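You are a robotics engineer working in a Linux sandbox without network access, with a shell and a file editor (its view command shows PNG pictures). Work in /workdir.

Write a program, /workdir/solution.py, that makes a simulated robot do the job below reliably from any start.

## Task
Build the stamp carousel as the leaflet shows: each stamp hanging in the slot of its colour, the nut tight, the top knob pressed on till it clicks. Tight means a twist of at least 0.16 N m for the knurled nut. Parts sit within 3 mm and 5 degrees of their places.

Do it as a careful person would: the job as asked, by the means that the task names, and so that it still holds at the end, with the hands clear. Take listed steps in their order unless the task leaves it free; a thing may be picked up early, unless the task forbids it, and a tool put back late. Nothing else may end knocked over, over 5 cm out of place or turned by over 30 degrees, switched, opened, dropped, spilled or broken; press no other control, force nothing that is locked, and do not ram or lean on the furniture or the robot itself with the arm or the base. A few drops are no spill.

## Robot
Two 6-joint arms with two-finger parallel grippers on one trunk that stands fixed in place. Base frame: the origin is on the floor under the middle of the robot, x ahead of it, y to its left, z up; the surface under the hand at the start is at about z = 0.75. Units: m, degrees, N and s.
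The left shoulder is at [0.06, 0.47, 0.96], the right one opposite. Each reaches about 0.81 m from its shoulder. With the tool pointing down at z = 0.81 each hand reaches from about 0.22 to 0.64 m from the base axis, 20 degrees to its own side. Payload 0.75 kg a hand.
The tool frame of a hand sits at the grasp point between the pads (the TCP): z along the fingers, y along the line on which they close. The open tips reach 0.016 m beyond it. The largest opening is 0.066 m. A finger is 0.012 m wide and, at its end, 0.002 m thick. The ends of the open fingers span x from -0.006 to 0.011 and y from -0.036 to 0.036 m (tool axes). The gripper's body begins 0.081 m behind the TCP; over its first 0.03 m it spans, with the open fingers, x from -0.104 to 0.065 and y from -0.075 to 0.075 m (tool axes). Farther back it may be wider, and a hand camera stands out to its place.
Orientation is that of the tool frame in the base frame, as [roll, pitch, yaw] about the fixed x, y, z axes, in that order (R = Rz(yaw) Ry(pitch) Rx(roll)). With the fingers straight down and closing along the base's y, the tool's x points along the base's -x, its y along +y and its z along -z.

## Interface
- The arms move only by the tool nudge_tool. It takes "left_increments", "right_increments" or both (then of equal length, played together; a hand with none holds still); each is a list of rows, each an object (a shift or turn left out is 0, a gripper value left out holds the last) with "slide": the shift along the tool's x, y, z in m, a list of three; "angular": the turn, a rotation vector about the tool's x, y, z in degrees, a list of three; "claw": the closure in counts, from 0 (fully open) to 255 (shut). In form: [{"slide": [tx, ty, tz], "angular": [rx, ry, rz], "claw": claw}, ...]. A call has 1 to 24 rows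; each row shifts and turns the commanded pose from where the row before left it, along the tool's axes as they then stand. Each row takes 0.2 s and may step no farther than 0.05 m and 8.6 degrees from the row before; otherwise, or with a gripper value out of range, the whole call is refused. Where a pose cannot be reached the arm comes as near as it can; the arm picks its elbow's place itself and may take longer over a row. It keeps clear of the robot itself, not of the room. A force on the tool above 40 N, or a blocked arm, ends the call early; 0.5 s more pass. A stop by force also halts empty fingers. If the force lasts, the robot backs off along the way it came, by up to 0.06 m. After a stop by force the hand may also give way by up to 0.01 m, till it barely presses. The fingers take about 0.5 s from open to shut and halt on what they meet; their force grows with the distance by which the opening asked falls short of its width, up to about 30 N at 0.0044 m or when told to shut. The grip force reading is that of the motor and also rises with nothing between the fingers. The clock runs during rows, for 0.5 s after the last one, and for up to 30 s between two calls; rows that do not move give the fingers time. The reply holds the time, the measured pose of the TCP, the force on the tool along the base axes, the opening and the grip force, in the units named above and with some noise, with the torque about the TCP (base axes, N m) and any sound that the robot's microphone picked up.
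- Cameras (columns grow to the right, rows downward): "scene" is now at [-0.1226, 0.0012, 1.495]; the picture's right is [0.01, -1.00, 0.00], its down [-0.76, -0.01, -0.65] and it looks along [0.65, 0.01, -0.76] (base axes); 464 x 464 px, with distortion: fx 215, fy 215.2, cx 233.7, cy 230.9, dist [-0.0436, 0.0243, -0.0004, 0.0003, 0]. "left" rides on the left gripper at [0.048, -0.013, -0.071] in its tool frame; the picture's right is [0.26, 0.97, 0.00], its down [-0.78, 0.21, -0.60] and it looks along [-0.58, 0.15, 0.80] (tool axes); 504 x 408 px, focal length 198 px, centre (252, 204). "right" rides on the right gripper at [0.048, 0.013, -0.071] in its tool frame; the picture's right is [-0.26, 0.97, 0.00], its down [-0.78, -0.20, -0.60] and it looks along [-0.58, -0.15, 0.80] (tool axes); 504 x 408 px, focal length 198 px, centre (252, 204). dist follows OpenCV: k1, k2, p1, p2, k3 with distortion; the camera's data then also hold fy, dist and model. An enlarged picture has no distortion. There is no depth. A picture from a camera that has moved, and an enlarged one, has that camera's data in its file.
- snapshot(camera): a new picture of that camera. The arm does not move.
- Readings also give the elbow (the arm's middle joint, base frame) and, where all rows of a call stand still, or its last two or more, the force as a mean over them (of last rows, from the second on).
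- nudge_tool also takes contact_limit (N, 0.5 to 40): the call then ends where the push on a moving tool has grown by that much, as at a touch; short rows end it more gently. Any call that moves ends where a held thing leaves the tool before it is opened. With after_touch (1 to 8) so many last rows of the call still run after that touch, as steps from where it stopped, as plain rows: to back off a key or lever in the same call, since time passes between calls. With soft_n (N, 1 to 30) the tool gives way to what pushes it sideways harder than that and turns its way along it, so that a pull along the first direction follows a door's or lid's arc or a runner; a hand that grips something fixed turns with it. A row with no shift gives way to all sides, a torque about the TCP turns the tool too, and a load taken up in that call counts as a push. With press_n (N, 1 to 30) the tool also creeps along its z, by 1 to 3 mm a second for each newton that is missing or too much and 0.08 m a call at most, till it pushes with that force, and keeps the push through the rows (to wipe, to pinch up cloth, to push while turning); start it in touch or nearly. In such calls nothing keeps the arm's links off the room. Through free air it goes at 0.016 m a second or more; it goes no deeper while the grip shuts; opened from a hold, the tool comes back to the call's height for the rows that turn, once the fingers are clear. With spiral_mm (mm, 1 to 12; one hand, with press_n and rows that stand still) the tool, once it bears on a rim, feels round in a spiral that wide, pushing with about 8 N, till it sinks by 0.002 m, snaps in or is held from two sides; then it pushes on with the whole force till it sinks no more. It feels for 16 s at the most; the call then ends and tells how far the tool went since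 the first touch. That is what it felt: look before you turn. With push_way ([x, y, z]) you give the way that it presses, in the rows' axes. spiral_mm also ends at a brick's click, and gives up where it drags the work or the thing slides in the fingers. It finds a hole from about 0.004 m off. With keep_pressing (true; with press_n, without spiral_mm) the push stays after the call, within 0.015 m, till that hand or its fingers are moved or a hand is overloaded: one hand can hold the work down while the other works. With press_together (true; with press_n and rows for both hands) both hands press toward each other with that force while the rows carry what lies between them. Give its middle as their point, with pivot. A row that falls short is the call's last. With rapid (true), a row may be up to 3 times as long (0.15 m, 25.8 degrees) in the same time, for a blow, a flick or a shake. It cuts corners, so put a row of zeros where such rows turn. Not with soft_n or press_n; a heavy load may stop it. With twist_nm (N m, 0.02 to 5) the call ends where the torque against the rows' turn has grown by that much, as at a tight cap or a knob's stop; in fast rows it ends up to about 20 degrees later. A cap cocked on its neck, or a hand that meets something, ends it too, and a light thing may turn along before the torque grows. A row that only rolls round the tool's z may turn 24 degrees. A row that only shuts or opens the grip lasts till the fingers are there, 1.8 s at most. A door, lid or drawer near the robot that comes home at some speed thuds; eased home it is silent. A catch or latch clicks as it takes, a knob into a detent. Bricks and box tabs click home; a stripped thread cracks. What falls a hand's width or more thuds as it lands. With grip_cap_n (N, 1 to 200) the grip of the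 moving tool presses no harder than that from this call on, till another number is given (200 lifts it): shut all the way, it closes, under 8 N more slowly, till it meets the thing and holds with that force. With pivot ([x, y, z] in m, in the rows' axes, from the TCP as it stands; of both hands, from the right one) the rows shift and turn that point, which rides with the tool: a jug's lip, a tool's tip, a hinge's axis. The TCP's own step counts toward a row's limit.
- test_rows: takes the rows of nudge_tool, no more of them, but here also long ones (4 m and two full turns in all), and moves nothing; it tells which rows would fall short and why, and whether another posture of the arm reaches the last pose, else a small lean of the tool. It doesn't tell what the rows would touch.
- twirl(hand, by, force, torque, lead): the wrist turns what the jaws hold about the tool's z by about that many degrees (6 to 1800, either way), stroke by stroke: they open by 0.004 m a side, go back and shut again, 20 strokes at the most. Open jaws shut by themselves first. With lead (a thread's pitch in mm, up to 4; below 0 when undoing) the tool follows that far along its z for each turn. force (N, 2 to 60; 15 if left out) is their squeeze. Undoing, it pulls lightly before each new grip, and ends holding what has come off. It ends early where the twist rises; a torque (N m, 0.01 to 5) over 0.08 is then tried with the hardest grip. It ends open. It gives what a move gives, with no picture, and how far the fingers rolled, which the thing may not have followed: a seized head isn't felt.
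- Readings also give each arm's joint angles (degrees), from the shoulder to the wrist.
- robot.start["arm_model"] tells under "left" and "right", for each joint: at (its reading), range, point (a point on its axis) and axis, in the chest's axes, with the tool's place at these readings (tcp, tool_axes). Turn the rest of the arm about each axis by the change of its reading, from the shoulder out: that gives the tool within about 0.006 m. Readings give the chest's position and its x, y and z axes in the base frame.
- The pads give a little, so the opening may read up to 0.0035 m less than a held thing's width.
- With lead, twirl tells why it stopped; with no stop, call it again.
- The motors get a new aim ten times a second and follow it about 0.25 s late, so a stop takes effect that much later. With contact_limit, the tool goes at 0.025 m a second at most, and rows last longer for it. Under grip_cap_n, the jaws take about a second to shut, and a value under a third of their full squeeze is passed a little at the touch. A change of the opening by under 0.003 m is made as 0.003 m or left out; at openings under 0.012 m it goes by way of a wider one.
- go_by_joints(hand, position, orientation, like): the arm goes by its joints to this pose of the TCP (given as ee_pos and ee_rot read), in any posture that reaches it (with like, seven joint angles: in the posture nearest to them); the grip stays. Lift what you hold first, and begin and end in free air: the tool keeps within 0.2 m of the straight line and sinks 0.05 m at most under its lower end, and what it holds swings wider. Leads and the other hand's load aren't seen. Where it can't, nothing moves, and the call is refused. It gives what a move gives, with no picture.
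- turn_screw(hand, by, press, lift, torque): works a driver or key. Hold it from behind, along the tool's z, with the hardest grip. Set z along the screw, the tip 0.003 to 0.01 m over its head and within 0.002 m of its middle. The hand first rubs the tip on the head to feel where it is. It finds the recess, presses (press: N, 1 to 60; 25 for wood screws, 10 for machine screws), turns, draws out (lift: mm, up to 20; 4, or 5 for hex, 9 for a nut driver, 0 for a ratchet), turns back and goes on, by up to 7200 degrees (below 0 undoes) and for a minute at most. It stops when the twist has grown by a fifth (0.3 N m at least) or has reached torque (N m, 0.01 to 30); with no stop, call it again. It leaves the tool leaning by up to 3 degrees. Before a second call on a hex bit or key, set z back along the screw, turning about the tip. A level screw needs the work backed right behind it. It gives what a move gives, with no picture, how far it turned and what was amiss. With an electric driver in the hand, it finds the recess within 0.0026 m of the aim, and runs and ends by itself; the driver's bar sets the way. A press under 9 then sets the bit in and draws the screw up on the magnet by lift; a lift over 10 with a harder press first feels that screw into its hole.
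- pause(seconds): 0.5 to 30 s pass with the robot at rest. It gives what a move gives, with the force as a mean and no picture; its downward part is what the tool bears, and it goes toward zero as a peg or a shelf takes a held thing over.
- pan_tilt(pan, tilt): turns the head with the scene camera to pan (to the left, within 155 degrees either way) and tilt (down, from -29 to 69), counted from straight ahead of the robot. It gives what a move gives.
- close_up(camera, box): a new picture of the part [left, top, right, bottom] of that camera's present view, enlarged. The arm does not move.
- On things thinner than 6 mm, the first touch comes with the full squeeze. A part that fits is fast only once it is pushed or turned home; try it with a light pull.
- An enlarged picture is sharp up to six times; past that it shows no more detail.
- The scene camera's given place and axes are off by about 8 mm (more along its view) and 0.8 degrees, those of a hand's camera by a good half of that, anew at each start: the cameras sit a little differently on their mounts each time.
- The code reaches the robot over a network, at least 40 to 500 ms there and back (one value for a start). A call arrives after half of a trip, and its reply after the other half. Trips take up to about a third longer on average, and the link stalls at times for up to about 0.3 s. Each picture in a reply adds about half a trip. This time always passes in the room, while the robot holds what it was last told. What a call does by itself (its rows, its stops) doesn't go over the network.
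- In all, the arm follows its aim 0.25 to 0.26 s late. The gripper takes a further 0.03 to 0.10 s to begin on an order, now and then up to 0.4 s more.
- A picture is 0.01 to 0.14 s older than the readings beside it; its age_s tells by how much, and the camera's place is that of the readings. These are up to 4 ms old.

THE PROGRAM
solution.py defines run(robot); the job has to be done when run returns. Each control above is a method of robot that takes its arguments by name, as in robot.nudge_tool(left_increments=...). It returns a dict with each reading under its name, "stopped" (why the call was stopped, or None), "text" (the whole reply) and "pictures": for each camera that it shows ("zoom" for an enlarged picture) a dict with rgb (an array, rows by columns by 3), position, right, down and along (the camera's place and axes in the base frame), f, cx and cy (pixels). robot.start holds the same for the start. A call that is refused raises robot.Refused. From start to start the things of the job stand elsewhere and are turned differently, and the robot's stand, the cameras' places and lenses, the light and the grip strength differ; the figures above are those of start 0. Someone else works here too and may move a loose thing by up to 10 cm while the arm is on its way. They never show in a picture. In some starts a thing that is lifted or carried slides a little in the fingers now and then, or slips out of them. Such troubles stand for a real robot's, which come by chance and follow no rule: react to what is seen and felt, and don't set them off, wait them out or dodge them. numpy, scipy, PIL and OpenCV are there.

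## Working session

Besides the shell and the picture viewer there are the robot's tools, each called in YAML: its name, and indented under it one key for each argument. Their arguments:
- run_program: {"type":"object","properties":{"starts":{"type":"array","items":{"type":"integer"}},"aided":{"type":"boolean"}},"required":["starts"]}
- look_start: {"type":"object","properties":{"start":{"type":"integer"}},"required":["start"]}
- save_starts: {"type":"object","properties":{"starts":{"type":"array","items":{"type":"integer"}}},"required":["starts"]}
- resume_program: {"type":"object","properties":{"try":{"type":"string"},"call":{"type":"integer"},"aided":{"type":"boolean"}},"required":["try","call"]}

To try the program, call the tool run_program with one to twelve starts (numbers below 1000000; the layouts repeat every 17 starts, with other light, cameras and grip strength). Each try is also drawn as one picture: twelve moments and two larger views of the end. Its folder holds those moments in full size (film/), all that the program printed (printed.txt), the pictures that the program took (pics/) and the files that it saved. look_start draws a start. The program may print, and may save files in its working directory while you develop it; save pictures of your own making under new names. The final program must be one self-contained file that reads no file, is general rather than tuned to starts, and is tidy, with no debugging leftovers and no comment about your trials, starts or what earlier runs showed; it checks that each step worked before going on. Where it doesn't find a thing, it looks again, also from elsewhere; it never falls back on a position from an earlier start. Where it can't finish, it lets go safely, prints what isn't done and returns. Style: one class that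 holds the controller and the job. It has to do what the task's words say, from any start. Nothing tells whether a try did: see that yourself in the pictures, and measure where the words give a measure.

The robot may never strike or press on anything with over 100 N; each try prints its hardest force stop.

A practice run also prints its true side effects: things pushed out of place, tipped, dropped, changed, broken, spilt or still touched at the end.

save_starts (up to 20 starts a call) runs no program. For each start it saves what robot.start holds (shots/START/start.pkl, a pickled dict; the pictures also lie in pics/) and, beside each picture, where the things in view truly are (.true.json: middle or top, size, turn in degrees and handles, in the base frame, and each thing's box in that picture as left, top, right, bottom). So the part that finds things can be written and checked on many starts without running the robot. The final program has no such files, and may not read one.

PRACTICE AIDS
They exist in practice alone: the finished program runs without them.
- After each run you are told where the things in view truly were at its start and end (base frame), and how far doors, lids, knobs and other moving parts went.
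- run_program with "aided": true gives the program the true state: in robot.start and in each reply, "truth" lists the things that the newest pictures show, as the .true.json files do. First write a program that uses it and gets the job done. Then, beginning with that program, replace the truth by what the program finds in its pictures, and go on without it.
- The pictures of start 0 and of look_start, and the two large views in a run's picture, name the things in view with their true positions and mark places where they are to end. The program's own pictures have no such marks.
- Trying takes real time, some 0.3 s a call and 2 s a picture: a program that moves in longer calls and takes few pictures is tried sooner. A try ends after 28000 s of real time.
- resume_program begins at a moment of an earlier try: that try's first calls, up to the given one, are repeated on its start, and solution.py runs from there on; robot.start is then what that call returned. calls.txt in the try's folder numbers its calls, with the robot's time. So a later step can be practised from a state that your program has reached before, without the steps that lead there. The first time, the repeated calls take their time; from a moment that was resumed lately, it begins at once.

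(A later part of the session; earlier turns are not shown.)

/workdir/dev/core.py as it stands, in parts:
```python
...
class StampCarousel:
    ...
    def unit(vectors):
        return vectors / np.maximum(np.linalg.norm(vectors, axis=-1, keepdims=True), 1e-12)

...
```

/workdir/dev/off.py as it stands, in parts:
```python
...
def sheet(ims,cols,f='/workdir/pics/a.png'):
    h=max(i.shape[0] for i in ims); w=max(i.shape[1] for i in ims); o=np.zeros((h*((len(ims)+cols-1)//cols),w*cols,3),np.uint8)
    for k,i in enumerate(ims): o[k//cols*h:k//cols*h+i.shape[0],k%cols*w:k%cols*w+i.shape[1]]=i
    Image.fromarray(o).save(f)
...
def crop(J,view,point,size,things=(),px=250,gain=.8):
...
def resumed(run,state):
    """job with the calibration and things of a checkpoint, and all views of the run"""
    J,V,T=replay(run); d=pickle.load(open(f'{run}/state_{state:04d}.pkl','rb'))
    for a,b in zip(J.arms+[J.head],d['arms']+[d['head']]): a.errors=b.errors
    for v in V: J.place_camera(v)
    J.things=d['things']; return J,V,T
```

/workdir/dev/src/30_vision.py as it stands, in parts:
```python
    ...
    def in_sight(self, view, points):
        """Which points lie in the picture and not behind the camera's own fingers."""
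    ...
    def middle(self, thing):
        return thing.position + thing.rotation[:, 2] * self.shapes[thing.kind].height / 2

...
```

```bash
cd /workdir; cat dev/src/60_handle.py dev/src/70_job.py
```

```text
    # ------------------------------------------------------------------ taking and setting down

    def grip(self, kind, tilt):
        """The hold in which the part's axis is so many degrees off the tool's."""
        depth, up = self.GRIPS[kind][1] * MM, self.bare(tilt).up
        pad = np.array([2.5 * MM, 0, self.TIPS * MM - depth / 2])
        lowest = ((np.array([[-5, 0, self.TIPS], [9, 0, self.TIPS]]) * MM - pad) @ up).min()
        top = lowest + depth if abs(tilt) < 45 else depth / 2
        return Record(point=pad + up * (top - self.shapes[kind].height), up=up)

    def tilted(self, hold, tilt):
        """The hold's point with the tool at this tilt, however the part then leans."""
        return Record(point=hold.point, up=self.bare(tilt).up)

    def tilt_for(self, arm, kind, point, least=0):
        """The least tilt at which the arm can hold a part at this point."""
        for tilt in range(least, 60):
            if self.stretch(arm, self.pose(arm, point, self.grip(kind, tilt))) <= self.STRETCH:
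                break
        return tilt

    def grasp_room(self, arm, thing, pose):
        """How far the open hand stays from the other parts, and all but its fingers from the trays' rims."""
        points = self.hull(arm, self.GRIPS[thing.kind][0] * MM + self.PLAY)
        return min(self.clearance([pose, self.shifted(pose, UP * 0.04)], points, self.obstacles([thing.name])),
                   self.clearance([pose], points[points[:, 2] < -0.045], np.zeros((0, 4)), self.RIM - 8 * MM))

    def roughness(self, view, spots):
        """How much the picture changes from one of a grid of spots to the next; zero where they are out of sight."""
        image = cv2.remap(cv2.GaussianBlur(view.rgb.astype(np.float32), (0, 0), 1.2),
                          self.project(view, spots).astype(np.float32), None, cv2.INTER_LINEAR,
                          borderMode=cv2.BORDER_REPLICATE)
        image = np.log(cv2.GaussianBlur(image, (0, 0), 1) + 10)
        return np.linalg.norm([cv2.Sobel(image, cv2.CV_32F, k, 1 - k) / 8 for k in (0, 1)], axis=(0, 3))

    def best_turn(self, arm, thing, tilt, view=None):
        """The turn of the hand that gives its fingers the most room, and that room. The view shows rims and pegs."""
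        hold, radius = self.grip(thing.kind, tilt), self.shapes[thing.kind].radius
        if view:
            grid = self.grid(radius + 0.02, MM)
            spots = thing.position + UP * 6 * MM + grid
            flat = spots.reshape(-1, 3)
            hidden = ~self.in_sight(view, flat) | self.behind(flat - thing.position, view.position - thing.position,
                                                              self.shapes[thing.kind].bulk)
            rough = self.roughness(view, spots) * (cv2.dilate(hidden.reshape(spots.shape[:2]) * 1.0, np.ones((7, 7))) == 0)
        options = []
        for turn in (0, 30, -30, 60, -60, 85, -85):
            pose = self.pose(arm, thing.position, hold, turn)
            if turn == 0 or self.comfortable(arm, pose):
                room = self.grasp_room(arm, thing, pose)
                cost = abs(turn) / 90 + max(0.008 - room, 0) / MM + 5 * self.failed_grasps.count((thing.name, turn))
                if view:
                    along = np.abs(grid @ pose.rotation[:, 1]) - radius
                    under = (along > 0) & (along < 0.014) & (np.abs(grid @ self.cross(pose.rotation[:, 1], UP)) < 0.012)
                    cost += min(np.percentile(rough[under], 95) / 0.04, 4)
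                options.append((cost, turn, room))
        return min(options)[1:]

    def lose(self, thing):
        thing.place = "lost"
        raise RuntimeError(f"the {thing.name} is not where it was")

    def pick(self, arm, name, tilt, lift=0.02):
        """Looks at an upright part from above and takes it."""
        thing = self.things[name]
        width, depth = np.array(self.GRIPS[thing.kind]) * MM
        hold, low = self.grip(thing.kind, tilt), self.shapes[thing.kind].height - depth < 0.015 and name not in self.DISCS
        self.open_to(arm, width + self.PLAY)
        turn, seen_at = self.best_turn(arm, thing, tilt)[0], None
        while turn != seen_at:
            self.travel(arm, self.within_reach(arm, self.pose(arm, thing.position + UP * (depth + 0.03), hold, turn)))
            view = self.close_look(arm, thing, 0.02 if low else 8 * MM)
            thing = self.things[name] = self.confirm([view], thing) or self.lose(thing)
            first, seen_at = seen_at is None, turn
            if low and first:
                turn = self.best_turn(arm, thing, tilt, view)[0]
        if thing.kind == "stamp":
            self.check_colour(view, thing)
        self.failed_grasps.append((name, turn))
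        self.grasp(arm, thing, self.pose(arm, thing.position, hold, turn), lift)
        self.failed_grasps.pop()

    def check_colour(self, view, stamp):
        """Makes sure that a stamp has the colour it was taken for; if not, it trades names with the one that has."""
        names = [name for name, thing in self.things.items()
                 if thing is stamp or thing.kind == "stamp" and thing.place != "slot"]
        costs = dict(zip(names, self.unlike(self.shade([view], stamp), names)))
        name, true = stamp.name, min(costs, key=costs.get)
        if costs[name] > costs[true] + 0.35 and stamp.place != "slot":
            self.things[name], self.things[true] = self.things[true], stamp
            self.things[name].name, stamp.name = name, true
            raise RuntimeError(f"the stamp that was taken for {name} is {true}")

    def grips(self, arm, thing):
        return -6 * MM < arm.width - self.GRIPS[thing.kind][0] * MM < 2 * MM

    def grasp(self, arm, thing, pose, lift=0.02):
        """Lowers the open hand to the pose, shuts it on the thing, lifts it and measures how it sits."""
        width, depth = np.array(self.GRIPS[thing.kind]) * MM
        above = self.shifted(pose, UP * (depth + 4 * MM))
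        self.move(arm, above, tolerance=(1.5, 3))
        self.move(arm, pose, pace=5 * MM)
        if self.miss(arm, pose)[2] > -5 * MM:
            self.settle(arm, pose, (0.9, 1.5))
        if self.miss(arm, pose)[2] > -3 * MM:
            self.open_to(arm, 0)
        if not self.grips(arm, thing):
            self.open_to(arm, width + self.PLAY)
            self.move(arm, above)
            raise RuntimeError(f"the fingers do not get hold of the {thing.name}")
        position, rotation = self.tool(arm)
        thing.place = "hand"
        arm.held = Record(thing=thing, point=(thing.position - position) @ rotation * [1, 0, 1],
                          rotation=rotation.T @ thing.rotation, up=thing.rotation[:, 2] @ rotation)
        self.move(arm, self.shifted(self.present(arm, arm.held.point), UP * lift), pace=5 * MM)
        self.measure_hold(arm)

    def measure_hold(self, arm):
        """Checks that the hand holds its part, and finds how the part sits in the fingers."""
        held, thing = arm.held, arm.held.thing
        if not self.grips(arm, thing):
            raise RuntimeError(f"the {thing.name} is not in the hand")
        view = self.close_look(arm, thing)
        position, rotation = view.tool
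        level = rotation @ np.array([self.cross(np.eye(3)[1], held.up), [0, 1, 0], held.up]).T
        trials = []
        for drop in (0, 3, 6, 10):
            guess = self.search([view], self.moved(thing, -UP * drop * MM), 3 * MM)
            trials.append(self.fit([view], guess, (3, 2, 3), (1, 4, 3 * (thing.kind in self.DISCS)),
                                   (3, 2, 1.2, 0.7, 0.5, 0.5), level))
            if trials[0].quality > 0.75:
                break
        found = max(trials, key=lambda trial: trial.quality)
        if found.quality < 0.35:
            raise RuntimeError(f"the {thing.name} does not sit right in the hand")
        thing.position, thing.rotation = found.position, found.rotation
        held.point, held.rotation = (found.position - position) @ rotation, rotation.T @ found.rotation
        held.up = held.rotation[:, 2]
        return found

    def release(self, arm, place, rise):
        """Stops pressing, opens the fingers and lifts the hand by rise."""
        thing, local = arm.held.thing, arm.held.point
        self.follow(arm, [self.present(arm, local)], rest=1)
        thing.place, arm.held = place, None
        self.open_to(arm, self.GRIPS[thing.kind][0] * MM + self.PLAY)
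        self.move(arm, self.within_reach(arm, self.shifted(self.present(arm, local), UP * rise)), pace=0.01)

    def put_down(self, arm, spot, tilt=None):
        """Sets the held part down on the desk or a tray: upright, or as it leans with the tool at this tilt."""
        thing = arm.held.thing

        def lowered(height):
            pose = self.pose(arm, np.r_[spot, 0], arm.held if tilt is None else self.tilted(arm.held, tilt))
            return self.shifted(pose, UP * (height - ((self.carried(arm) - pose.local) @ pose.rotation[2]).min()))

        self.travel(arm, lowered(self.RIM + 0.005))
        self.measure_hold(arm)
        self.move(arm, lowered(self.DESK - 1.5 * MM), pace=4 * MM)
        self.release(arm, "desk" if tilt is None else "lost", self.GRIPS[thing.kind][1] * MM + 0.02)
        if tilt is None:
            thing.position[2] = min((self.DESK, self.TRAY), key=lambda z: abs(z - thing.position[2]))
            thing.rotation = self.upright(thing.rotation)

    def upright(self, rotation):
        return self.spin(UP * np.arctan2(rotation[1, 0], rotation[0, 0]))

    def free_spot(self, thing, side, uses):
        """A flat, empty spot in front of the foot, about side to the left, for the thing and for these arms and tilts."""
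        for arm in self.arms:
            self.park(arm)
        foot, step, radius = self.things["foot"].position, 2 * MM, self.shapes[thing.kind].radius
        centre = np.array([foot[0] - 0.05, side, self.DESK + 2 * MM])
        spots = centre + self.grid(0.19, step)
        size = 2 * int((radius + 0.014) / step) + 1
        rough = cv2.dilate(self.roughness(self.look(self.head, centre, 0.2), spots),
                           cv2.getStructuringElement(cv2.MORPH_ELLIPSE, (size, size)))
        spots, rough = spots[::6, ::6].reshape(-1, 3), rough[::6, ::6].ravel()
        others = self.obstacles([thing.name])
        gap = (np.hypot(spots[:, :1] - others[:, 0], spots[:, 1:2] - others[:, 1]) - others[:, 2]).min(axis=1) - radius
        cost = rough / 0.04 + 100 * ((gap < 0.015) | (np.abs(spots[:, 0] - foot[0] + 0.05) > 0.11))
        cost += 5 * (np.hypot(*(spots - foot)[:, :2].T) < 0.12 + radius)
        for arm, tilt in uses:
            reach = np.hypot(*(spots - arm.shoulder)[:, :2].T) - (0.57 if tilt >= 0 else 0.53 + 0.0036 * tilt)
            cost += np.maximum(reach, 0) / (0.05 if tilt >= 0 else 0.02)
        best = np.inf, None
        for index in np.argsort(cost)[:300]:
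            if cost[index] > best[0] - 0.05:
                break
            total = cost[index]
            for arm, tilt in uses:
                tilt = self.tilt_for(arm, thing.kind, spots[index] + UP * 0.03, tilt) if tilt >= 0 else tilt
                pose = self.pose(arm, spots[index], self.grip(thing.kind, tilt))
                total += max(0.012 - self.grasp_room(arm, thing, pose), 0) / MM + 20 * (self.stretch(arm, pose) > self.STRETCH)
            best = min(best, (total, index))
        return spots[best[1]]

    def stand_up(self, name):
        """Takes a part that leans or lies and sets it down upright, or else on its side and in line with the arm."""
        thing = self.things[name]
        arm, axis, width = self.nearer(thing.position), thing.rotation[:, 2], self.GRIPS[thing.kind][0] * MM + self.PLAY
        lean, points = np.degrees(np.arccos(np.clip(axis[2], -1, 1))), self.hull(arm, width)
        facing = np.angle(complex(*axis[:2]) / complex(*(thing.position - arm.shoulder)[:2]), deg=True) * (lean < 170)
        floor = self.DESK + (self.TRAY - self.DESK) * (self.resting(thing.kind, (0, 0), self.DESK, lean * DEG).position[2]
                                                       < thing.position[2] - 2.5 * MM)
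        options = []
        for sign, turn in ((1, facing), (-1, facing - np.copysign(180, facing)), *[(-1, 0)] * int(lean >= 170)):
            for tilt in range(-35, 46, 5):
                skew = tilt + sign * lean
                pose = self.pose(arm, thing.position, self.tilted(self.grip(thing.kind, skew), tilt), turn)
                pose.point[2] += max(1.5 * MM - self.clearance([pose], points, np.zeros((0, 4)), floor), 0)
                if pose.point[2] < thing.position[2] + 5 * MM and self.comfortable(arm, pose):
                    cost = abs(skew - 10) + abs(turn) / 10 + 15 * max(4 - self.grasp_room(arm, thing, pose) / MM, 0)
                    options.append((cost + 20 * self.failed_grasps.count((name, sign, tilt)), sign, tilt, skew, pose))
        if not options:
            raise RuntimeError(f"the {name} lies out of reach")
        _, sign, tilt, skew, pose = min(options, key=lambda option: option[0])
        steepest = 60 if self.shapes[thing.kind].height > 0.03 else 45
        ending = np.clip(skew, -35, steepest)
        lays = abs(skew - ending) > 16
        if lays:
            ending = np.clip(skew - np.copysign(90, skew), -35, 45)
        spot = self.free_spot(thing, 0.85 * arm.shoulder[1], [(arm, int(ending))] + [(arm, -35 if skew > 0 else 45)] * lays)
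        self.open_to(arm, width)
        self.travel(arm, self.within_reach(arm, self.shifted(pose, UP * 0.045)))
        found = self.confirm([self.close_look(arm, thing)], thing, tilt=3) or self.lose(thing)
        self.things[name] = found
        self.failed_grasps.append((name, sign, tilt))
        self.grasp(arm, found, self.shifted(pose, (self.middle(found) - self.middle(thing)) * [1, 1, 0]))
        self.failed_grasps.pop()
        self.put_down(arm, spot[:2], ending)

    def ready(self, name):
        """Makes sure that a loose part's place is known and that it stands upright."""
        for _ in range(5):
            if self.things[name].place == "lost":
                self.find(name)
            if self.is_upright(self.things[name]):
                return
            self.stand_up(name)
        raise RuntimeError(f"the {name} does not stay upright")

    def shift_aside(self, name, side, taker=None, tilt=0):
        """Moves a part to a free spot, where the taker can get it at this tilt."""
        self.ready(name)
        thing = self.things[name]
        giver = self.nearer(thing.position)
        carry = self.tilt_for(giver, thing.kind, thing.position + UP * 0.03)
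        spot = self.free_spot(thing, side, [(giver, carry), (taker or giver, tilt)])
        self.pick(giver, name, self.tilt_for(giver, thing.kind, spot + UP * 0.03, carry))
        self.put_down(giver, spot[:2])

    def fetch(self, arm, name, tilt):
        """Gets a part into this hand, at no less than this tilt, if need be by way of a spot on the desk."""
        self.ready(name)
        thing = self.things[name]
        need = self.tilt_for(arm, thing.kind, thing.position + UP * 0.03, tilt)
        if need > max(tilt, self.EASY_TILT) or self.best_turn(arm, thing, need)[1] < 3 * MM:
            same = self.nearer(thing.position) is arm
            self.shift_aside(name, thing.position[1] if same else min(self.things["foot"].position[1] / 2, 0.04), arm, tilt)
            need = self.tilt_for(arm, thing.kind, self.things[name].position + UP * 0.03, tilt)
        self.pick(arm, name, need)

    # ------------------------------------------------------------------ parts on the post

    def seat_of(self, name):
        """Where a part of the stack comes to rest."""
        below = self.STACK[:self.STACK.index(name)]
        return self.things["foot"].position + UP * (self.DOME * MM + sum(self.shapes[part].height for part in below))

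    def tip(self):
        return self.things["foot"].position + UP * self.shapes["foot"].height

    def worker(self, name, points):
        """The arm for work at these points and the tilt it needs: the part's own arm, unless that has to tilt much."""
        thing = self.things[name]
        tilts = {arm.name: self.tilt_for(arm, thing.kind, points(arm)) for arm in self.arms}
        arm = min(self.arms, key=lambda arm: self.distance(arm, thing))
        if tilts[arm.name] > max(self.EASY_TILT, min(tilts.values()) + 6):
            arm = self.other(arm)
        return arm, tilts[arm.name]

    def find_tip(self, arm, tilt):
        """The top of the post as this arm's camera sees it from two sides."""
        views, post = [], self.make_thing("post", self.tip(), "foot")
        for aside in (0.02, -0.02):
            pose = self.pose(arm, post.position + UP * 0.03, self.bare(tilt, 16 * MM))
            self.travel(arm, self.within_reach(arm, self.shifted(pose, pose.rotation[:, 1] * aside)))
            views.append(self.close_look(arm, post))
        post = self.confirm(views, post)
        if post is None:
            self.things["foot"].place = "lost"
            raise RuntimeError("the foot is not where it was")
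        return post.position

    def thread(self, name):
        """Puts a part with a hole over the post and lowers it as far as the hand can go."""
        height = self.shapes[name].height
        arm, tilt = self.worker(name, lambda arm: [self.tip() + UP * 8 * MM])
        tip = self.find_tip(arm, tilt)
        self.fetch(arm, name, tilt)
        self.travel(arm, self.pose(arm, tip + UP * 8 * MM, arm.held), margin=0.012)
        self.measure_hold(arm)
        point = self.enter(arm, tip)
        palm = (arm.held.point[2] + 0.074) / -arm.held.up[2]
        bottom = max(self.seat_of(name)[2] + MM, tip[2] - palm)
        self.move(arm, self.pose(arm, np.r_[point[:2], bottom], arm.held), pace=6 * MM)
        thing = arm.held.thing
        self.release(arm, "post", tip[2] + 0.03 - bottom - height)
        thing.position, thing.rotation = self.seat_of(name), self.upright(thing.rotation)

    def enter(self, arm, tip, depth=7 * MM):
        """Lowers the held part over the tip of the post, feeling around if it does not go on. Returns where it did."""
        around = [radius * np.array([np.cos(angle), np.sin(angle), 0]) for radius, count in ((0, 1), (1.2, 6), (2.4, 10))
                  for angle in np.arange(count) * 2 * np.pi / count]
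        for offset in around:
            point = tip + offset * MM
            self.move(arm, self.pose(arm, point + UP * 3 * MM, arm.held), pace=4 * MM, tolerance=0.4 * MM)
            goal = self.pose(arm, point - UP * depth, arm.held)
            self.move(arm, goal, pace=2.5 * MM)
            if -self.miss(arm, goal)[2] < depth / 2:
                return self.present(arm, goal.local).point
        raise RuntimeError(f"the {arm.held.thing.name} does not go onto the post")

    # ------------------------------------------------------------------ stamps

    def hanging(self, disc, slot, radius=None):
        """Where the base of a stamp is that hangs in a slot, at its seat or radius mm from the post."""
        return self.slot_point(disc, slot, radius or self.DISCS[disc.kind].seat) - UP * self.SHOULDER * MM

    def bearing_of(self, arm, disc, slot):
        """The angle from the side of the disc that faces the arm to a slot, anticlockwise."""
        way, front = self.hanging(disc, slot) - disc.position, arm.shoulder - disc.position
        return np.angle(complex(*way[:2]) / complex(*front[:2]))

    def measure_disc(self, arm, name, tilt):
        """Looks at a disc on the post from above; the stamps in it are taken to have turned with it."""
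        disc = self.things[name]
        front = self.unit((arm.shoulder - disc.position) * [1, 1, 0])
        self.open_to(arm, self.OPENING)
        self.travel(arm, self.viewpoint(arm, disc.position + front * 0.02, tilt, 0, 0.1, 0.02))
        view = self.close_look(arm, disc)
        found = self.confirm([view], disc, tilt=1.5)
        if found is None:
            raise RuntimeError(f"the {name} is not in its place")
        self.name_slots([view], found)
        self.turn_disc(found)
        return view

    def turn_disc(self, disc):
        self.things[disc.name] = disc
        for slot, colour in enumerate(self.DISCS[disc.name].colours):
            if self.things[colour].place == "slot":
                self.things[colour].position, self.things[colour].rotation = self.hanging(disc, slot), np.eye(3)

    def swing(self, arm, disc, slot, angle):
        """Turns the disc by the held stamp in this slot, then lowers the stamp onto its seat and lets go."""
        seat, poses = self.DISCS[disc.name].seat, []
        turned = Record(**vars(disc))
        for share in np.linspace(0, 1, int(abs(angle) / (6 * DEG)) + 2):
            turned.rotation = disc.rotation @ self.spin(UP * angle * share)
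            poses.append(self.pose(arm, self.hanging(turned, slot, seat - 0.5) + UP * 3 * MM, arm.held))
        self.follow(arm, poses, rest=1)
        self.move(arm, self.shifted(poses[-1], -UP * 4 * MM), pace=2 * MM)
        self.release(arm, "slot", 0.03)
        self.turn_disc(turned)

    def hang(self, name):
        """Hangs the stamp whose slot faces the arm, and turns the next slot to the front."""
        model, centre = self.DISCS[name], self.seat_of(name)
        arm, tilt = self.worker(self.nearest_stamp(), lambda arm: [
            centre + self.unit((arm.shoulder - centre) * [1, 1, 0]) * 0.8 * model.seat * MM])
        self.measure_disc(arm, name, tilt)
        disc = self.things[name]
        empty = [slot for slot in range(6) if self.things[model.colours[slot]].place != "slot"]
        slot = min(empty, key=lambda slot: abs(self.bearing_of(arm, disc, slot)))
        self.fetch(arm, model.colours[slot], tilt)
        lift = UP * 4 * MM
        self.travel(arm, self.pose(arm, self.hanging(disc, slot, model.rim + 22) + lift, arm.held), margin=0.01)
        self.measure_hold(arm)
        self.move(arm, self.pose(arm, self.hanging(disc, slot, model.rim + 8) + lift, arm.held), tolerance=0.8 * MM)
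        goal = self.pose(arm, self.hanging(disc, slot, model.seat - 1) + lift, arm.held)
        self.move(arm, goal, pace=3 * MM)
        angle = 28 * DEG - self.bearing_of(arm, disc, slot) if len(empty) > 1 else 0
        self.swing(arm, disc, slot, angle)

    def nearest_stamp(self):
        return min((thing for thing in self.things.values() if thing.kind == "stamp" and thing.place == "desk"),
                   key=lambda thing: self.distance(self.right, thing)).name
```

```bash
cd /workdir; cat dev/harness.py dev/build.py dev/off.py dev/e7.py dev/ed.py dev/m.py; cat dev/e6.py
```

```text
import pickle as _pk, time as _time, os as _os, traceback as _tb, glob as _glob
np.set_printoptions(suppress=True,precision=1,linewidth=200)
class Logged:
    """dev only: logs every call"""
    def __init__(s,robot):
        s.r=robot; s.start=robot.start; s.Refused=robot.Refused; s.n=0; s.f=open('calls.pkl','wb'); s.put('start',{},robot.start)
    def put(s,name,kw,r):
        d={k:v for k,v in r.items() if k!='pictures'}
        d['pictures']={c:{k:(cv2.imencode('.png',v)[1] if k=='rgb' else v) for k,v in p.items()} for c,p in r.get('pictures',{}).items()}
        _pk.dump((name,kw,d),s.f); s.f.flush()
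    def __getattr__(s,name):
        def f(**kw):
            s.n+=1
            try: r=getattr(s.r,name)(**kw)
            except s.Refused as e:
                _pk.dump((name,kw,{'refused':str(e)}),s.f); log('REFUSED',name,e); raise
            s.put(name,kw,r)
            x=[l for l in r['text'].split('\n') if not l.startswith(('clock','left_','right_','chest','head','left joints','right joints','pictures'))]
            if x and name not in('snapshot','close_up'): log('TEXT',name,x)
            return r
        return f
_L={}
def log(*a):
    with open('log.txt','a') as f: print(_L['r'].n if 'r' in _L else 0,*a,file=f)
def _overlay(J,view,things,tag):
    im=(255*(view.rgb/255.)**.7).astype(np.uint8)
    for t in things:
        P,_=J.contour(view,t); ok=J.visible(view,t,P)
        for (u,v),o in zip(J.project(view,P),ok):
            if 0<=u<im.shape[1] and 0<=v<im.shape[0]: im[int(v),int(u)]=(0,255,0) if o else (255,0,0)
    cv2.putText(im,'%d %s'%(_L['r'].n,tag),(4,14),0,.5,(255,255,0)); _os.makedirs('dbg',exist_ok=True); cv2.imwrite('dbg/%04d_%s.jpg'%(_L['r'].n,tag.replace(' ','_')),im[...,::-1],[1,92])
def lean(R): return np.degrees(R[:2,2])
class Dev(StampCarousel):
    seen=[]
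    def look(s,*a,**k):
        s.last=super().look(*a,**k); s.seen=s.seen[-20:] if len(s.seen)>60 and 0 else s.seen; s.seen.append(s.last); s.seen[:-4]=[None]*len(s.seen[:-4]); return s.last
    def confirm(s,views,thing,*a,**k):
        f=super().confirm(views,thing,*a,**k)
        log('confirm',thing.name,*(('q%.2f'%f.quality,(f.position-thing.position)/MM,lean(f.rotation),'yaw %.1f'%np.degrees(s.angle_of(f.rotation@thing.rotation.T)[2])) if f else ('NONE',)))
        for i,v in enumerate(views[-2:]): _overlay(s,v,[f or thing],'confirm%d %s'%(i,thing.name))
        return f
    def inspect(s,g):
        n=len(s.seen); f=super().inspect(g); V=s.seen[n:]
        log('inspect',g.name,s.middle(g)/MM,*(('q%.2f m%.2f'%(f.quality,s.merit(V,f)),s.middle(f)/MM,f.position[2]/MM//.1/10,'axis',f.rotation[:,2]*100) if f else ('NONE',)))
        for i,v in enumerate(V): _overlay(s,v,[f or g],'inspect%d %s'%(i,g.name))
        return f
    def check_colour(s,view,t):
        names=[n for n,x in s.things.items() if x.kind=='stamp']; c=s.unlike(s.shade([view],t),names); o=np.argsort(c)
        log('colour',t.name,'%.2f'%c[names.index(t.name)],[(names[k],round(c[k],2)) for k in o[:2]].__repr__().replace('np.float64','')); return super().check_colour(view,t)
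    def measure_hold(s,arm):
        h=arm.held; p,u=h.point.copy(),h.up.copy()
        try: f=super().measure_hold(arm); log('hold',arm.name,f.name,'q%.2f'%f.quality,'w%.1f'%(arm.width/MM),h.point/MM,'d',(h.point-p)/MM,np.degrees(np.cross(u,h.up))); return f
        finally: _overlay(s,s.last,[h.thing],'hold '+h.thing.name)
    def settle(s,arm,pose,tol):
        n=_L['r'].n; m=s.miss(arm,pose); r=super().settle(arm,pose,tol); log('  settle',m/MM,'->',s.miss(arm,pose)/MM,_L['r'].n-n); return r
    def move(s,arm,pose,*a,**k):
        r=super().move(arm,pose,*a,**k)
        if not k.get('tolerance'): log('  move',pose.point/MM,s.miss(arm,pose)/MM,'F',np.array(s.state[arm.name+'_ft_force']))
        return r
    def pick(s,arm,name,tilt,*a,**k): log('PICK',arm.name,name,tilt,s.things[name].position/MM); return super().pick(arm,name,tilt,*a,**k)
    def save(s,tag=''):
        for v in s.survey: v.maps={}
        d={k:v for k,v in vars(s).items() if k not in('robot','shapes','last','seen')}
        sv=d.pop('survey'); _pk.dump(d,open('state_%04d.pkl'%(_L['r'].n),'wb')); log('SAVE',tag,'t=%.0f cpu=%.0f'%(s.state['clock'],_time.process_time()))
def begin(robot,state=None):
    r=_L['r']=Logged(robot)
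    if state is None: return Dev(r)
    J=Dev.__new__(Dev); vars(J).update(_pk.load(open(state,'rb'))); J.robot=r; J.failed_grasps=[]; J.survey=[]; J.shapes={k:J.make_shape(k) for k in J.PARTS}; r.n=int(state[-8:-4]); return J
import glob,sys
def source(): return ''.join(open(f).read() for f in sorted(glob.glob('/workdir/dev/src/[0-9]*.py')))
def load():
    open('/workdir/dev/core.py','w').write(source()); sys.path.insert(0,'/workdir/dev'); import core; return core
if __name__=='__main__':
    s=source()
    if len(sys.argv)>1: s+='\n'+open('/workdir/dev/harness.py').read()+'\n'+open(sys.argv[1]).read()
    compile(s,'solution.py','exec'); open('/workdir/solution.py','w').write(s); print(len(s.splitlines()),'lines')
import sys,pickle,time,json,glob; sys.path.insert(0,'/workdir/dev')
import build; core=build.load()
from core import *
from PIL import Image
np.set_printoptions(suppress=True,precision=2,linewidth=220)
def old(run):
    """job and views from an early exploration run"""
    L=pickle.load(open(run+'/log.pkl','rb')); st=dict(L[0][2]); st['pictures']={}
    for c in('left','right','scene'):
        p=json.load(open(f'{run}/pics/000_{c}.json')); p={k:(np.array(v) if isinstance(v,list) else v) for k,v in p.items()}; p['rgb']=np.array(Image.open(f'{run}/pics/000_{c}.png').convert('RGB')); st['pictures'][c]=p
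    J=StampCarousel(Record(start=st)); V={}; T={}
    for l in L[1:]:
        for t in l[2].get('truth',[]): T[tuple(t['centre'])]=t
        if 'left_ee_pos' in l[2]:
            J.state=l[2]; [J.read(a) for a in J.arms]
        if l[0] in('snapshot','close_up'):
            p=dict(list(l[6].values())[0]); p['rgb']=np.array(Image.open(run+'/'+l[4]+'.png'))
            V[l[4]]=J.make_view({'left':J.left,'right':J.right,'scene':J.head}[l[1]['camera']],p)
    return J,V,list(T.values())
def draw(J,view,things,scale=1,gain=1.0,col=None):
    im=cv2.resize(np.clip(255*(view.rgb/255.)**gain,0,255).astype(np.uint8),None,fx=scale,fy=scale,interpolation=cv2.INTER_CUBIC)
    for t in things:
        P,_=J.contour(view,t); ok=J.in_sight(view,P); uv=J.project(view,P)*scale
        for (u,v),o in zip(uv,ok):
            if 0<=u<im.shape[1] and 0<=v<im.shape[0]: im[int(v):int(v)+1,int(u):int(u)+1]=(col or (0,255,0)) if o else (255,0,0)
        if ok.any() and getattr(t,'tag',None): u,v=uv[ok].min(0); cv2.putText(im,t.tag,(int(u),int(v)-2),0,.35,(255,255,0))
    return im
def sheet(ims,cols,f='/workdir/pics/a.png'):
    h=max(i.shape[0] for i in ims); w=max(i.shape[1] for i in ims); o=np.zeros((h*((len(ims)+cols-1)//cols),w*cols,3),np.uint8)
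    for k,i in enumerate(ims): o[k//cols*h:k//cols*h+i.shape[0],k%cols*w:k%cols*w+i.shape[1]]=i
    Image.fromarray(o).save(f)
def calls(run):
    out=[]; f=open(run+'/calls.pkl','rb')
    while True:
        try: out.append(pickle.load(f))
        except EOFError: return out
def decode(r):
    r=dict(r); r['pictures']={c:{k:(cv2.imdecode(v,cv2.IMREAD_UNCHANGED) if k=='rgb' else v) for k,v in p.items()} for c,p in r.get('pictures',{}).items()}
    return r
def replay(run):
    L=calls(run); J=StampCarousel(Record(start=decode(L[0][2]))); V=[]; T={}
    for i,(n,kw,r) in enumerate(L[1:]):
        for t in r.get('truth',[]): T[tuple(t['centre'])]=t
        if 'left_ee_pos' in r: J.state=r; [J.read(a) for a in J.arms]
        if n in('snapshot','close_up') and 'refused' not in r:
            V.append(J.make_view({'left':J.left,'right':J.right,'scene':J.head}[kw['camera']],list(decode(r)['pictures'].values())[0])); V[-1].n=i+1; V[-1].zoom=n=='close_up'
    return J,V,list(T.values())
def crop(J,view,point,size,things=(),px=250,gain=.8):
    d=(point-view.position)@view.rotation[:,2]; r=size*view.f/d; c=J.project(view,point); k=px/(2*r)
    M=np.array([[k,0,px/2-k*(c[0]-.5)-.5],[0,k,px/2-k*(c[1]-.5)-.5]])
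    im=cv2.warpAffine(view.rgb,M,(px,px),flags=cv2.INTER_CUBIC); im=(255*(im/255.)**gain).astype(np.uint8)
    for t in things:
        P,_=J.contour(view,t); ok=J.in_sight(view,P); uv=(J.project(view,P)-c)*k+px/2
        for (u,v),o in zip(uv,ok):
            if 0<=u<px and 0<=v<px: im[int(v),int(u)]=(0,255,0) if o else (255,0,0)
    return im
def best_views(J,V,point,n):
    W=[v for v in V if J.in_sight(v,point[None])[0]]
    return sorted(W,key=lambda v:np.linalg.norm(point-v.position)/v.f)[:n]
def calibrated(run):
    J,V,T=replay(run); E,things,marks=pickle.load(open(run+'/cal.pkl','rb'))
    for a,e in zip(J.arms+[J.head],E): a.errors=e
    for v in V: J.place_camera(v)
    J.things=things
    for m in marks:
        if m.kind=='cap': m.owner.position=m.position-UP*.052
    return J,V,T,marks
def resumed(run,state):
    """job with the calibration and things of a checkpoint, and all views of the run"""
    J,V,T=replay(run); d=pickle.load(open(f'{run}/state_{state:04d}.pkl','rb'))
    for a,b in zip(J.arms+[J.head],d['arms']+[d['head']]): a.errors=b.errors
    for v in V: J.place_camera(v)
    J.things=d['things']; return J,V,T
def run(robot):
    J=begin(robot)
    for a in J.arms: J.anchor(a)
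    J.calibrate(); _pk.dump(([a.errors for a in J.arms+[J.head]],J.things),open('cal.pkl','wb')); J.save('cal')
    J.find_small_parts()
    log({n:(t.place,t.position/MM,t.rotation[:,2].round(2),round(t.quality,2)) for n,t in J.things.items() if n in J.STACK}); J.save('small')
    stamps=np.array([t.position[:2] for t in J.things.values() if t.kind=='stamp'])
    J.scan(stamps.min(0)-[.06,.17],stamps.max(0)+[.08,.04])
import re
def sub(f,a,b):
    f='/workdir/dev/src/'+f; s=open(f).read(); assert s.count(a)==1,(f,a,s.count(a)); open(f,'w').write(s.replace(a,b))
def method(f,name,new):
    """replace a whole method (decorator included)"""
    f='/workdir/dev/src/'+f; s=open(f).read()
    m=re.search(r'(    @staticmethod\n)?    def %s\(.*?\n(?=\n    (def |@static|# -----)|\Z)'%name,s,re.S); assert m,name
    open(f,'w').write(s[:m.start()]+new.lstrip('\n')+s[m.end()+(0 if new.strip() else 1):])
import sys,cv2,numpy as np
# montage: python3 dev/m.py cols scale files...
c=int(sys.argv[1]); s=float(sys.argv[2]); ims=[cv2.imread(f) for f in sys.argv[3:]]
h=max(i.shape[0] for i in ims); w=max(i.shape[1] for i in ims)
ims=[cv2.copyMakeBorder(i,0,h-i.shape[0],0,w-i.shape[1],0) for i in ims]
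while len(ims)%c: ims.append(np.zeros_like(ims[0]))
m=np.vstack([np.hstack(ims[k:k+c]) for k in range(0,len(ims),c)])
cv2.imwrite('/workdir/pics/a.png',cv2.resize(m,None,fx=s,fy=s,interpolation=cv2.INTER_AREA))
def rep(J,arm,tag,local):
    p=J.present(arm,local); log(tag,(p.point-J.tip_)/MM,'lean',np.degrees((p.rotation@J.up_)[:2]),'roll %.1f'%np.degrees(arm.q[5]),'w %.1f'%(arm.width/MM),'F',np.array(J.state[arm.name+'_ft_force']),'T %.2f'%(np.array(J.state[arm.name+'_torque'])@J.reading(arm)[1][:,2]),J.state['stopped'] or '')
def run(robot):
    J=begin(robot,'/workdir/runs/018_start33/state_0327.pkl')
    arm=J.left; tip=J.tip_; hold=arm.held; J.up_=arm.held.up
    J.move(arm,J.pose(arm,tip+UP*10*MM,hold)); J.anchor(arm); J.measure_hold(arm); local=hold.point
    J.move(arm,J.pose(arm,tip+UP*3*MM,hold,30),tolerance=.4*MM)
    J.follow(arm,[J.pose(arm,tip+UP*h*MM,hold,t) for h,t in zip(np.linspace(3,-19,14),np.linspace(30,-50,14))]); rep(J,arm,'down',local)
    nut=J.measure_hold(arm); log('nut',(nut.position-tip)/MM); local=hold.point
    def sweep(a,b,z0,z1,step=8,**k):
        n=int(abs(b-a)/step)+2
        J.follow(arm,[J.pose(arm,np.r_[tip[:2],h],hold,t) for h,t in zip(np.linspace(z0,z1,n),np.linspace(a,b,n))][1:],rest=2,**k)
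    z=nut.position[2]; A=75; at=-50; arm.held=None
    try:
      for k in range(22):
        J.open_to(arm,.042); sweep(at,A,z,z); at=-A
        if k%3==0 or z<tip[2]-22*MM:
          rep(J,arm,'back',local)
          v=J.close_look(arm,nut); g=J.moved(nut,UP*(z-nut.position[2])); nut=J.fit([v],g,(1,1,3),(.3,.3,0),(2,1.2,.7,.5)); log('NUT',(nut.position-tip)/MM,nut.quality); _overlay(J,v,[nut],'twirl'); z=nut.position[2]
        J.open_to(arm,0)
        if z>tip[2]-23*MM: sweep(A,-A,z,z-.5*MM); rep(J,arm,'turn',local); z-=.52*MM
        else:
          for a in range(A,-A,-10):
            sweep(a,a-10,z,z,step=4,push=4); T=np.array(J.state[arm.name+'_torque'])@J.reading(arm)[1][:,2]
            log('   step',a-10,'roll %.1f T %.2f'%(np.degrees(arm.q[5]),T))
            if abs(T)>.12: J.big=getattr(J,'big',0)+1
            if getattr(J,'big',0)>5: raise RuntimeError('tight')
    except RuntimeError as e: log(e)
    rep(J,arm,'end',local); J.follow(arm,[J.present(arm,local)]); J.open_to(arm,.05); J.move(arm,J.shifted(J.present(arm,local),UP*.05))
    J.things['nut']=nut; nut.place='post'
    for t,tu in((45,0),(60,0)):
        J.travel(arm,J.pose(arm,nut.position,J.bare(t,.05),tu)); _overlay(J,J.look(arm,tip-UP*.02,.025),[nut],'side')
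    J.save('end')
```

```bash
cd /workdir; ls runs | tail -20; grep -h "inspect" runs/022_start2*/log.txt | grep knob; ls runs/022_start21/dbg | head -40; ls runs/022_start21
```

```text
015_start20
015_start22
015_start23
015_start24
015_start26
015_start28
015_start29
016_start33
016_start34
017_start34
018_start33
019_start33
020_start33
021_start33
022_start21
022_start22
022_start25
022_start26
022_start27
022_start29
104 inspect knob [ 371.8 -325.6  760.8] q0.63 m0.62 [ 372.  -320.7  766.3] 776.4 axis [ 28.4  17.5 -94.3]
103 inspect knob [ 369.1 -274.3  765.7] NONE
104 inspect knob [ 423.1 -279.3  765.8] q0.65 m0.60 [ 422.2 -279.5  767.5] 756.7 axis [  0.   0. 100.]
104 inspect knob [ 382.4 -253.3  765.8] q0.63 m0.61 [ 382.7 -254.2  766.6] 755.8 axis [ -0.   0. 100.]
103 inspect knob [ 559.9 -309.5  760.8] q0.58 m0.54 [ 557.8 -309.5  764.3] 753.5 axis [ -0.  -0. 100.]
0084_inspect0_long_sleeve.jpg
0084_inspect1_long_sleeve.jpg
0089_inspect0_short_sleeve.jpg
0089_inspect1_short_sleeve.jpg
0094_inspect0_washer.jpg
0094_inspect1_washer.jpg
0099_inspect0_nut.jpg
0099_inspect1_nut.jpg
0104_inspect0_knob.jpg
0104_inspect1_knob.jpg
cal.pkl
calls.pkl
calls.txt
dbg
film
film.png
log.txt
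pics
printed.txt
solution.py
state_0078.pkl
state_0104.pkl
```

```bash
cd /workdir; python3 dev/m.py 4 0.8 runs/022_start2*/dbg/*knob.jpg; ls runs/022_start2*/dbg/*knob.jpg
```

```text
runs/022_start21/dbg/0104_inspect0_knob.jpg
runs/022_start21/dbg/0104_inspect1_knob.jpg
runs/022_start22/dbg/0103_inspect0_knob.jpg
runs/022_start22/dbg/0103_inspect1_knob.jpg
runs/022_start25/dbg/0104_inspect0_knob.jpg
runs/022_start25/dbg/0104_inspect1_knob.jpg
runs/022_start27/dbg/0104_inspect0_knob.jpg
runs/022_start27/dbg/0104_inspect1_knob.jpg
runs/022_start29/dbg/0103_inspect0_knob.jpg
runs/022_start29/dbg/0103_inspect1_knob.jpg
```

View /workdir/pics/a.png

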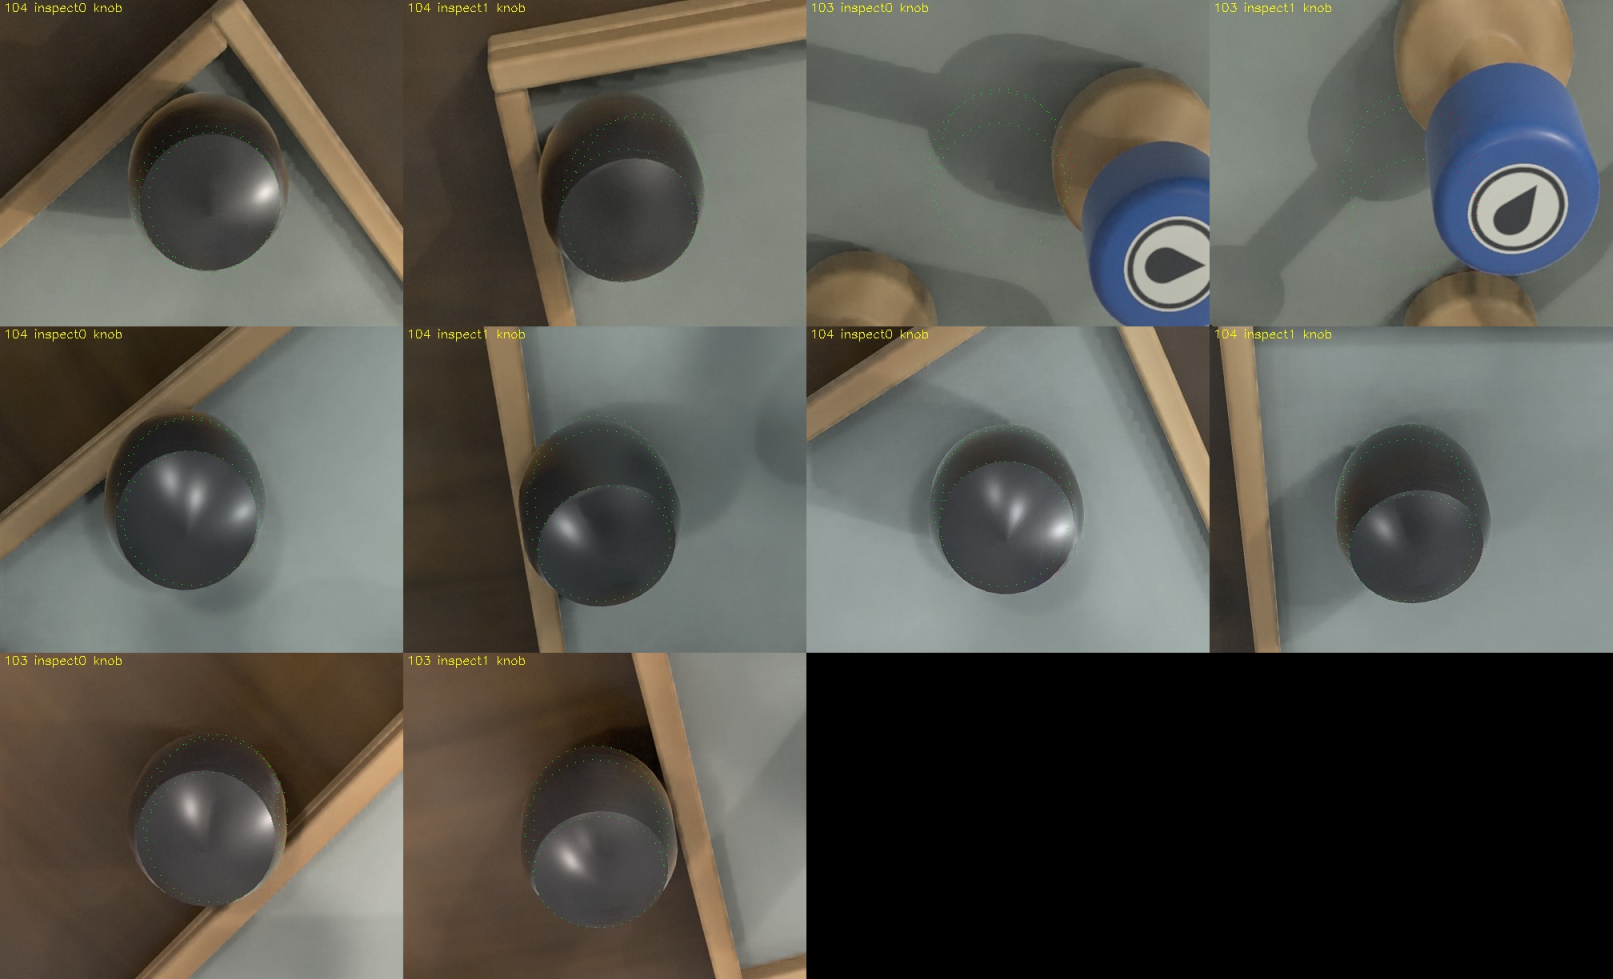

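```bash
cd /workdir; cat > dev/t22.py <<'E'
from off import *
ims=[]
for s,st in((25,104),(27,104),(29,103),(21,104)):
    J,V,T=resumed(f'runs/022_start{s}',st); k=J.things['knob']; p=J.middle(k)
    W=[v for v in V if J.in_sight(v,p[None])[0]]
    W=sorted(W,key=lambda v:np.linalg.norm(p-v.position)/v.f)[:14]
    W=sorted(W,key=lambda v:J.unit(v.position-p)[2])[:6]
    for v in W:
        im=crop(J,v,p,.022,[],260,.6); cv2.putText(im,'%d el%.0f %.2fmm'%(v.n,np.degrees(np.arcsin(J.unit(v.position-p)[2])),np.linalg.norm(p-v.position)/v.f*1e3),(2,12),0,.45,(255,255,0)); ims.append(im)
sheet(ims,6)
ims=[]
for s in(22,26):
    J,V,T=resumed(f'runs/022_start{s}',int(sorted(glob.glob(f'runs/022_start{s}/state*'))[-1][-8:-4]))
    print([(t['name'],t['centre']) for t in T if 'knob' in t['name'] or 'nut' in t['name']])
    W=[v for v in V if v.eye is J.head][-6:]
    ims+=[(255*(v.rgb/255)**.7).astype(np.uint8) for v in W]
sheet(ims,4,'pics/b.png')
E
OMP_NUM_THREADS=1 python3 dev/t22.py
```

```text
[('knob stamp', [0.405, -0.263, 0.781]), ('knob stamp', [0.347, -0.095, 0.781]), ('knob stamp', [0.463, -0.207, 0.781]), ('knob stamp', [0.405, -0.151, 0.781]), ('knob stamp', [0.347, -0.263, 0.781]), ('knob stamp', [0.487, -0.149, 0.781]), ('knob stamp', [0.422, -0.323, 0.781]), ('knob stamp', [0.475, -0.338, 0.781]), ('knob stamp', [0.425, -0.1, 0.781]), ('knob stamp', [0.463, -0.263, 0.781]), ('knob stamp', [0.338, -0.199, 0.781])]
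[('knob stamp', [0.455, -0.213, 0.781]), ('knob stamp', [0.52, -0.043, 0.781]), ('knob stamp', [0.513, -0.157, 0.781]), ('knob stamp', [0.537, -0.267, 0.781]), ('knob stamp', [0.397, -0.213, 0.781]), ('knob stamp', [0.331, -0.165, 0.776]), ('knob stamp', [0.397, -0.157, 0.781]), ('knob stamp', [0.513, -0.101, 0.781]), ('knob stamp', [0.447, -0.029, 0.781]), ('knob stamp', [0.513, -0.213, 0.781]), ('knob stamp', [0.453, -0.096, 0.781])]
```

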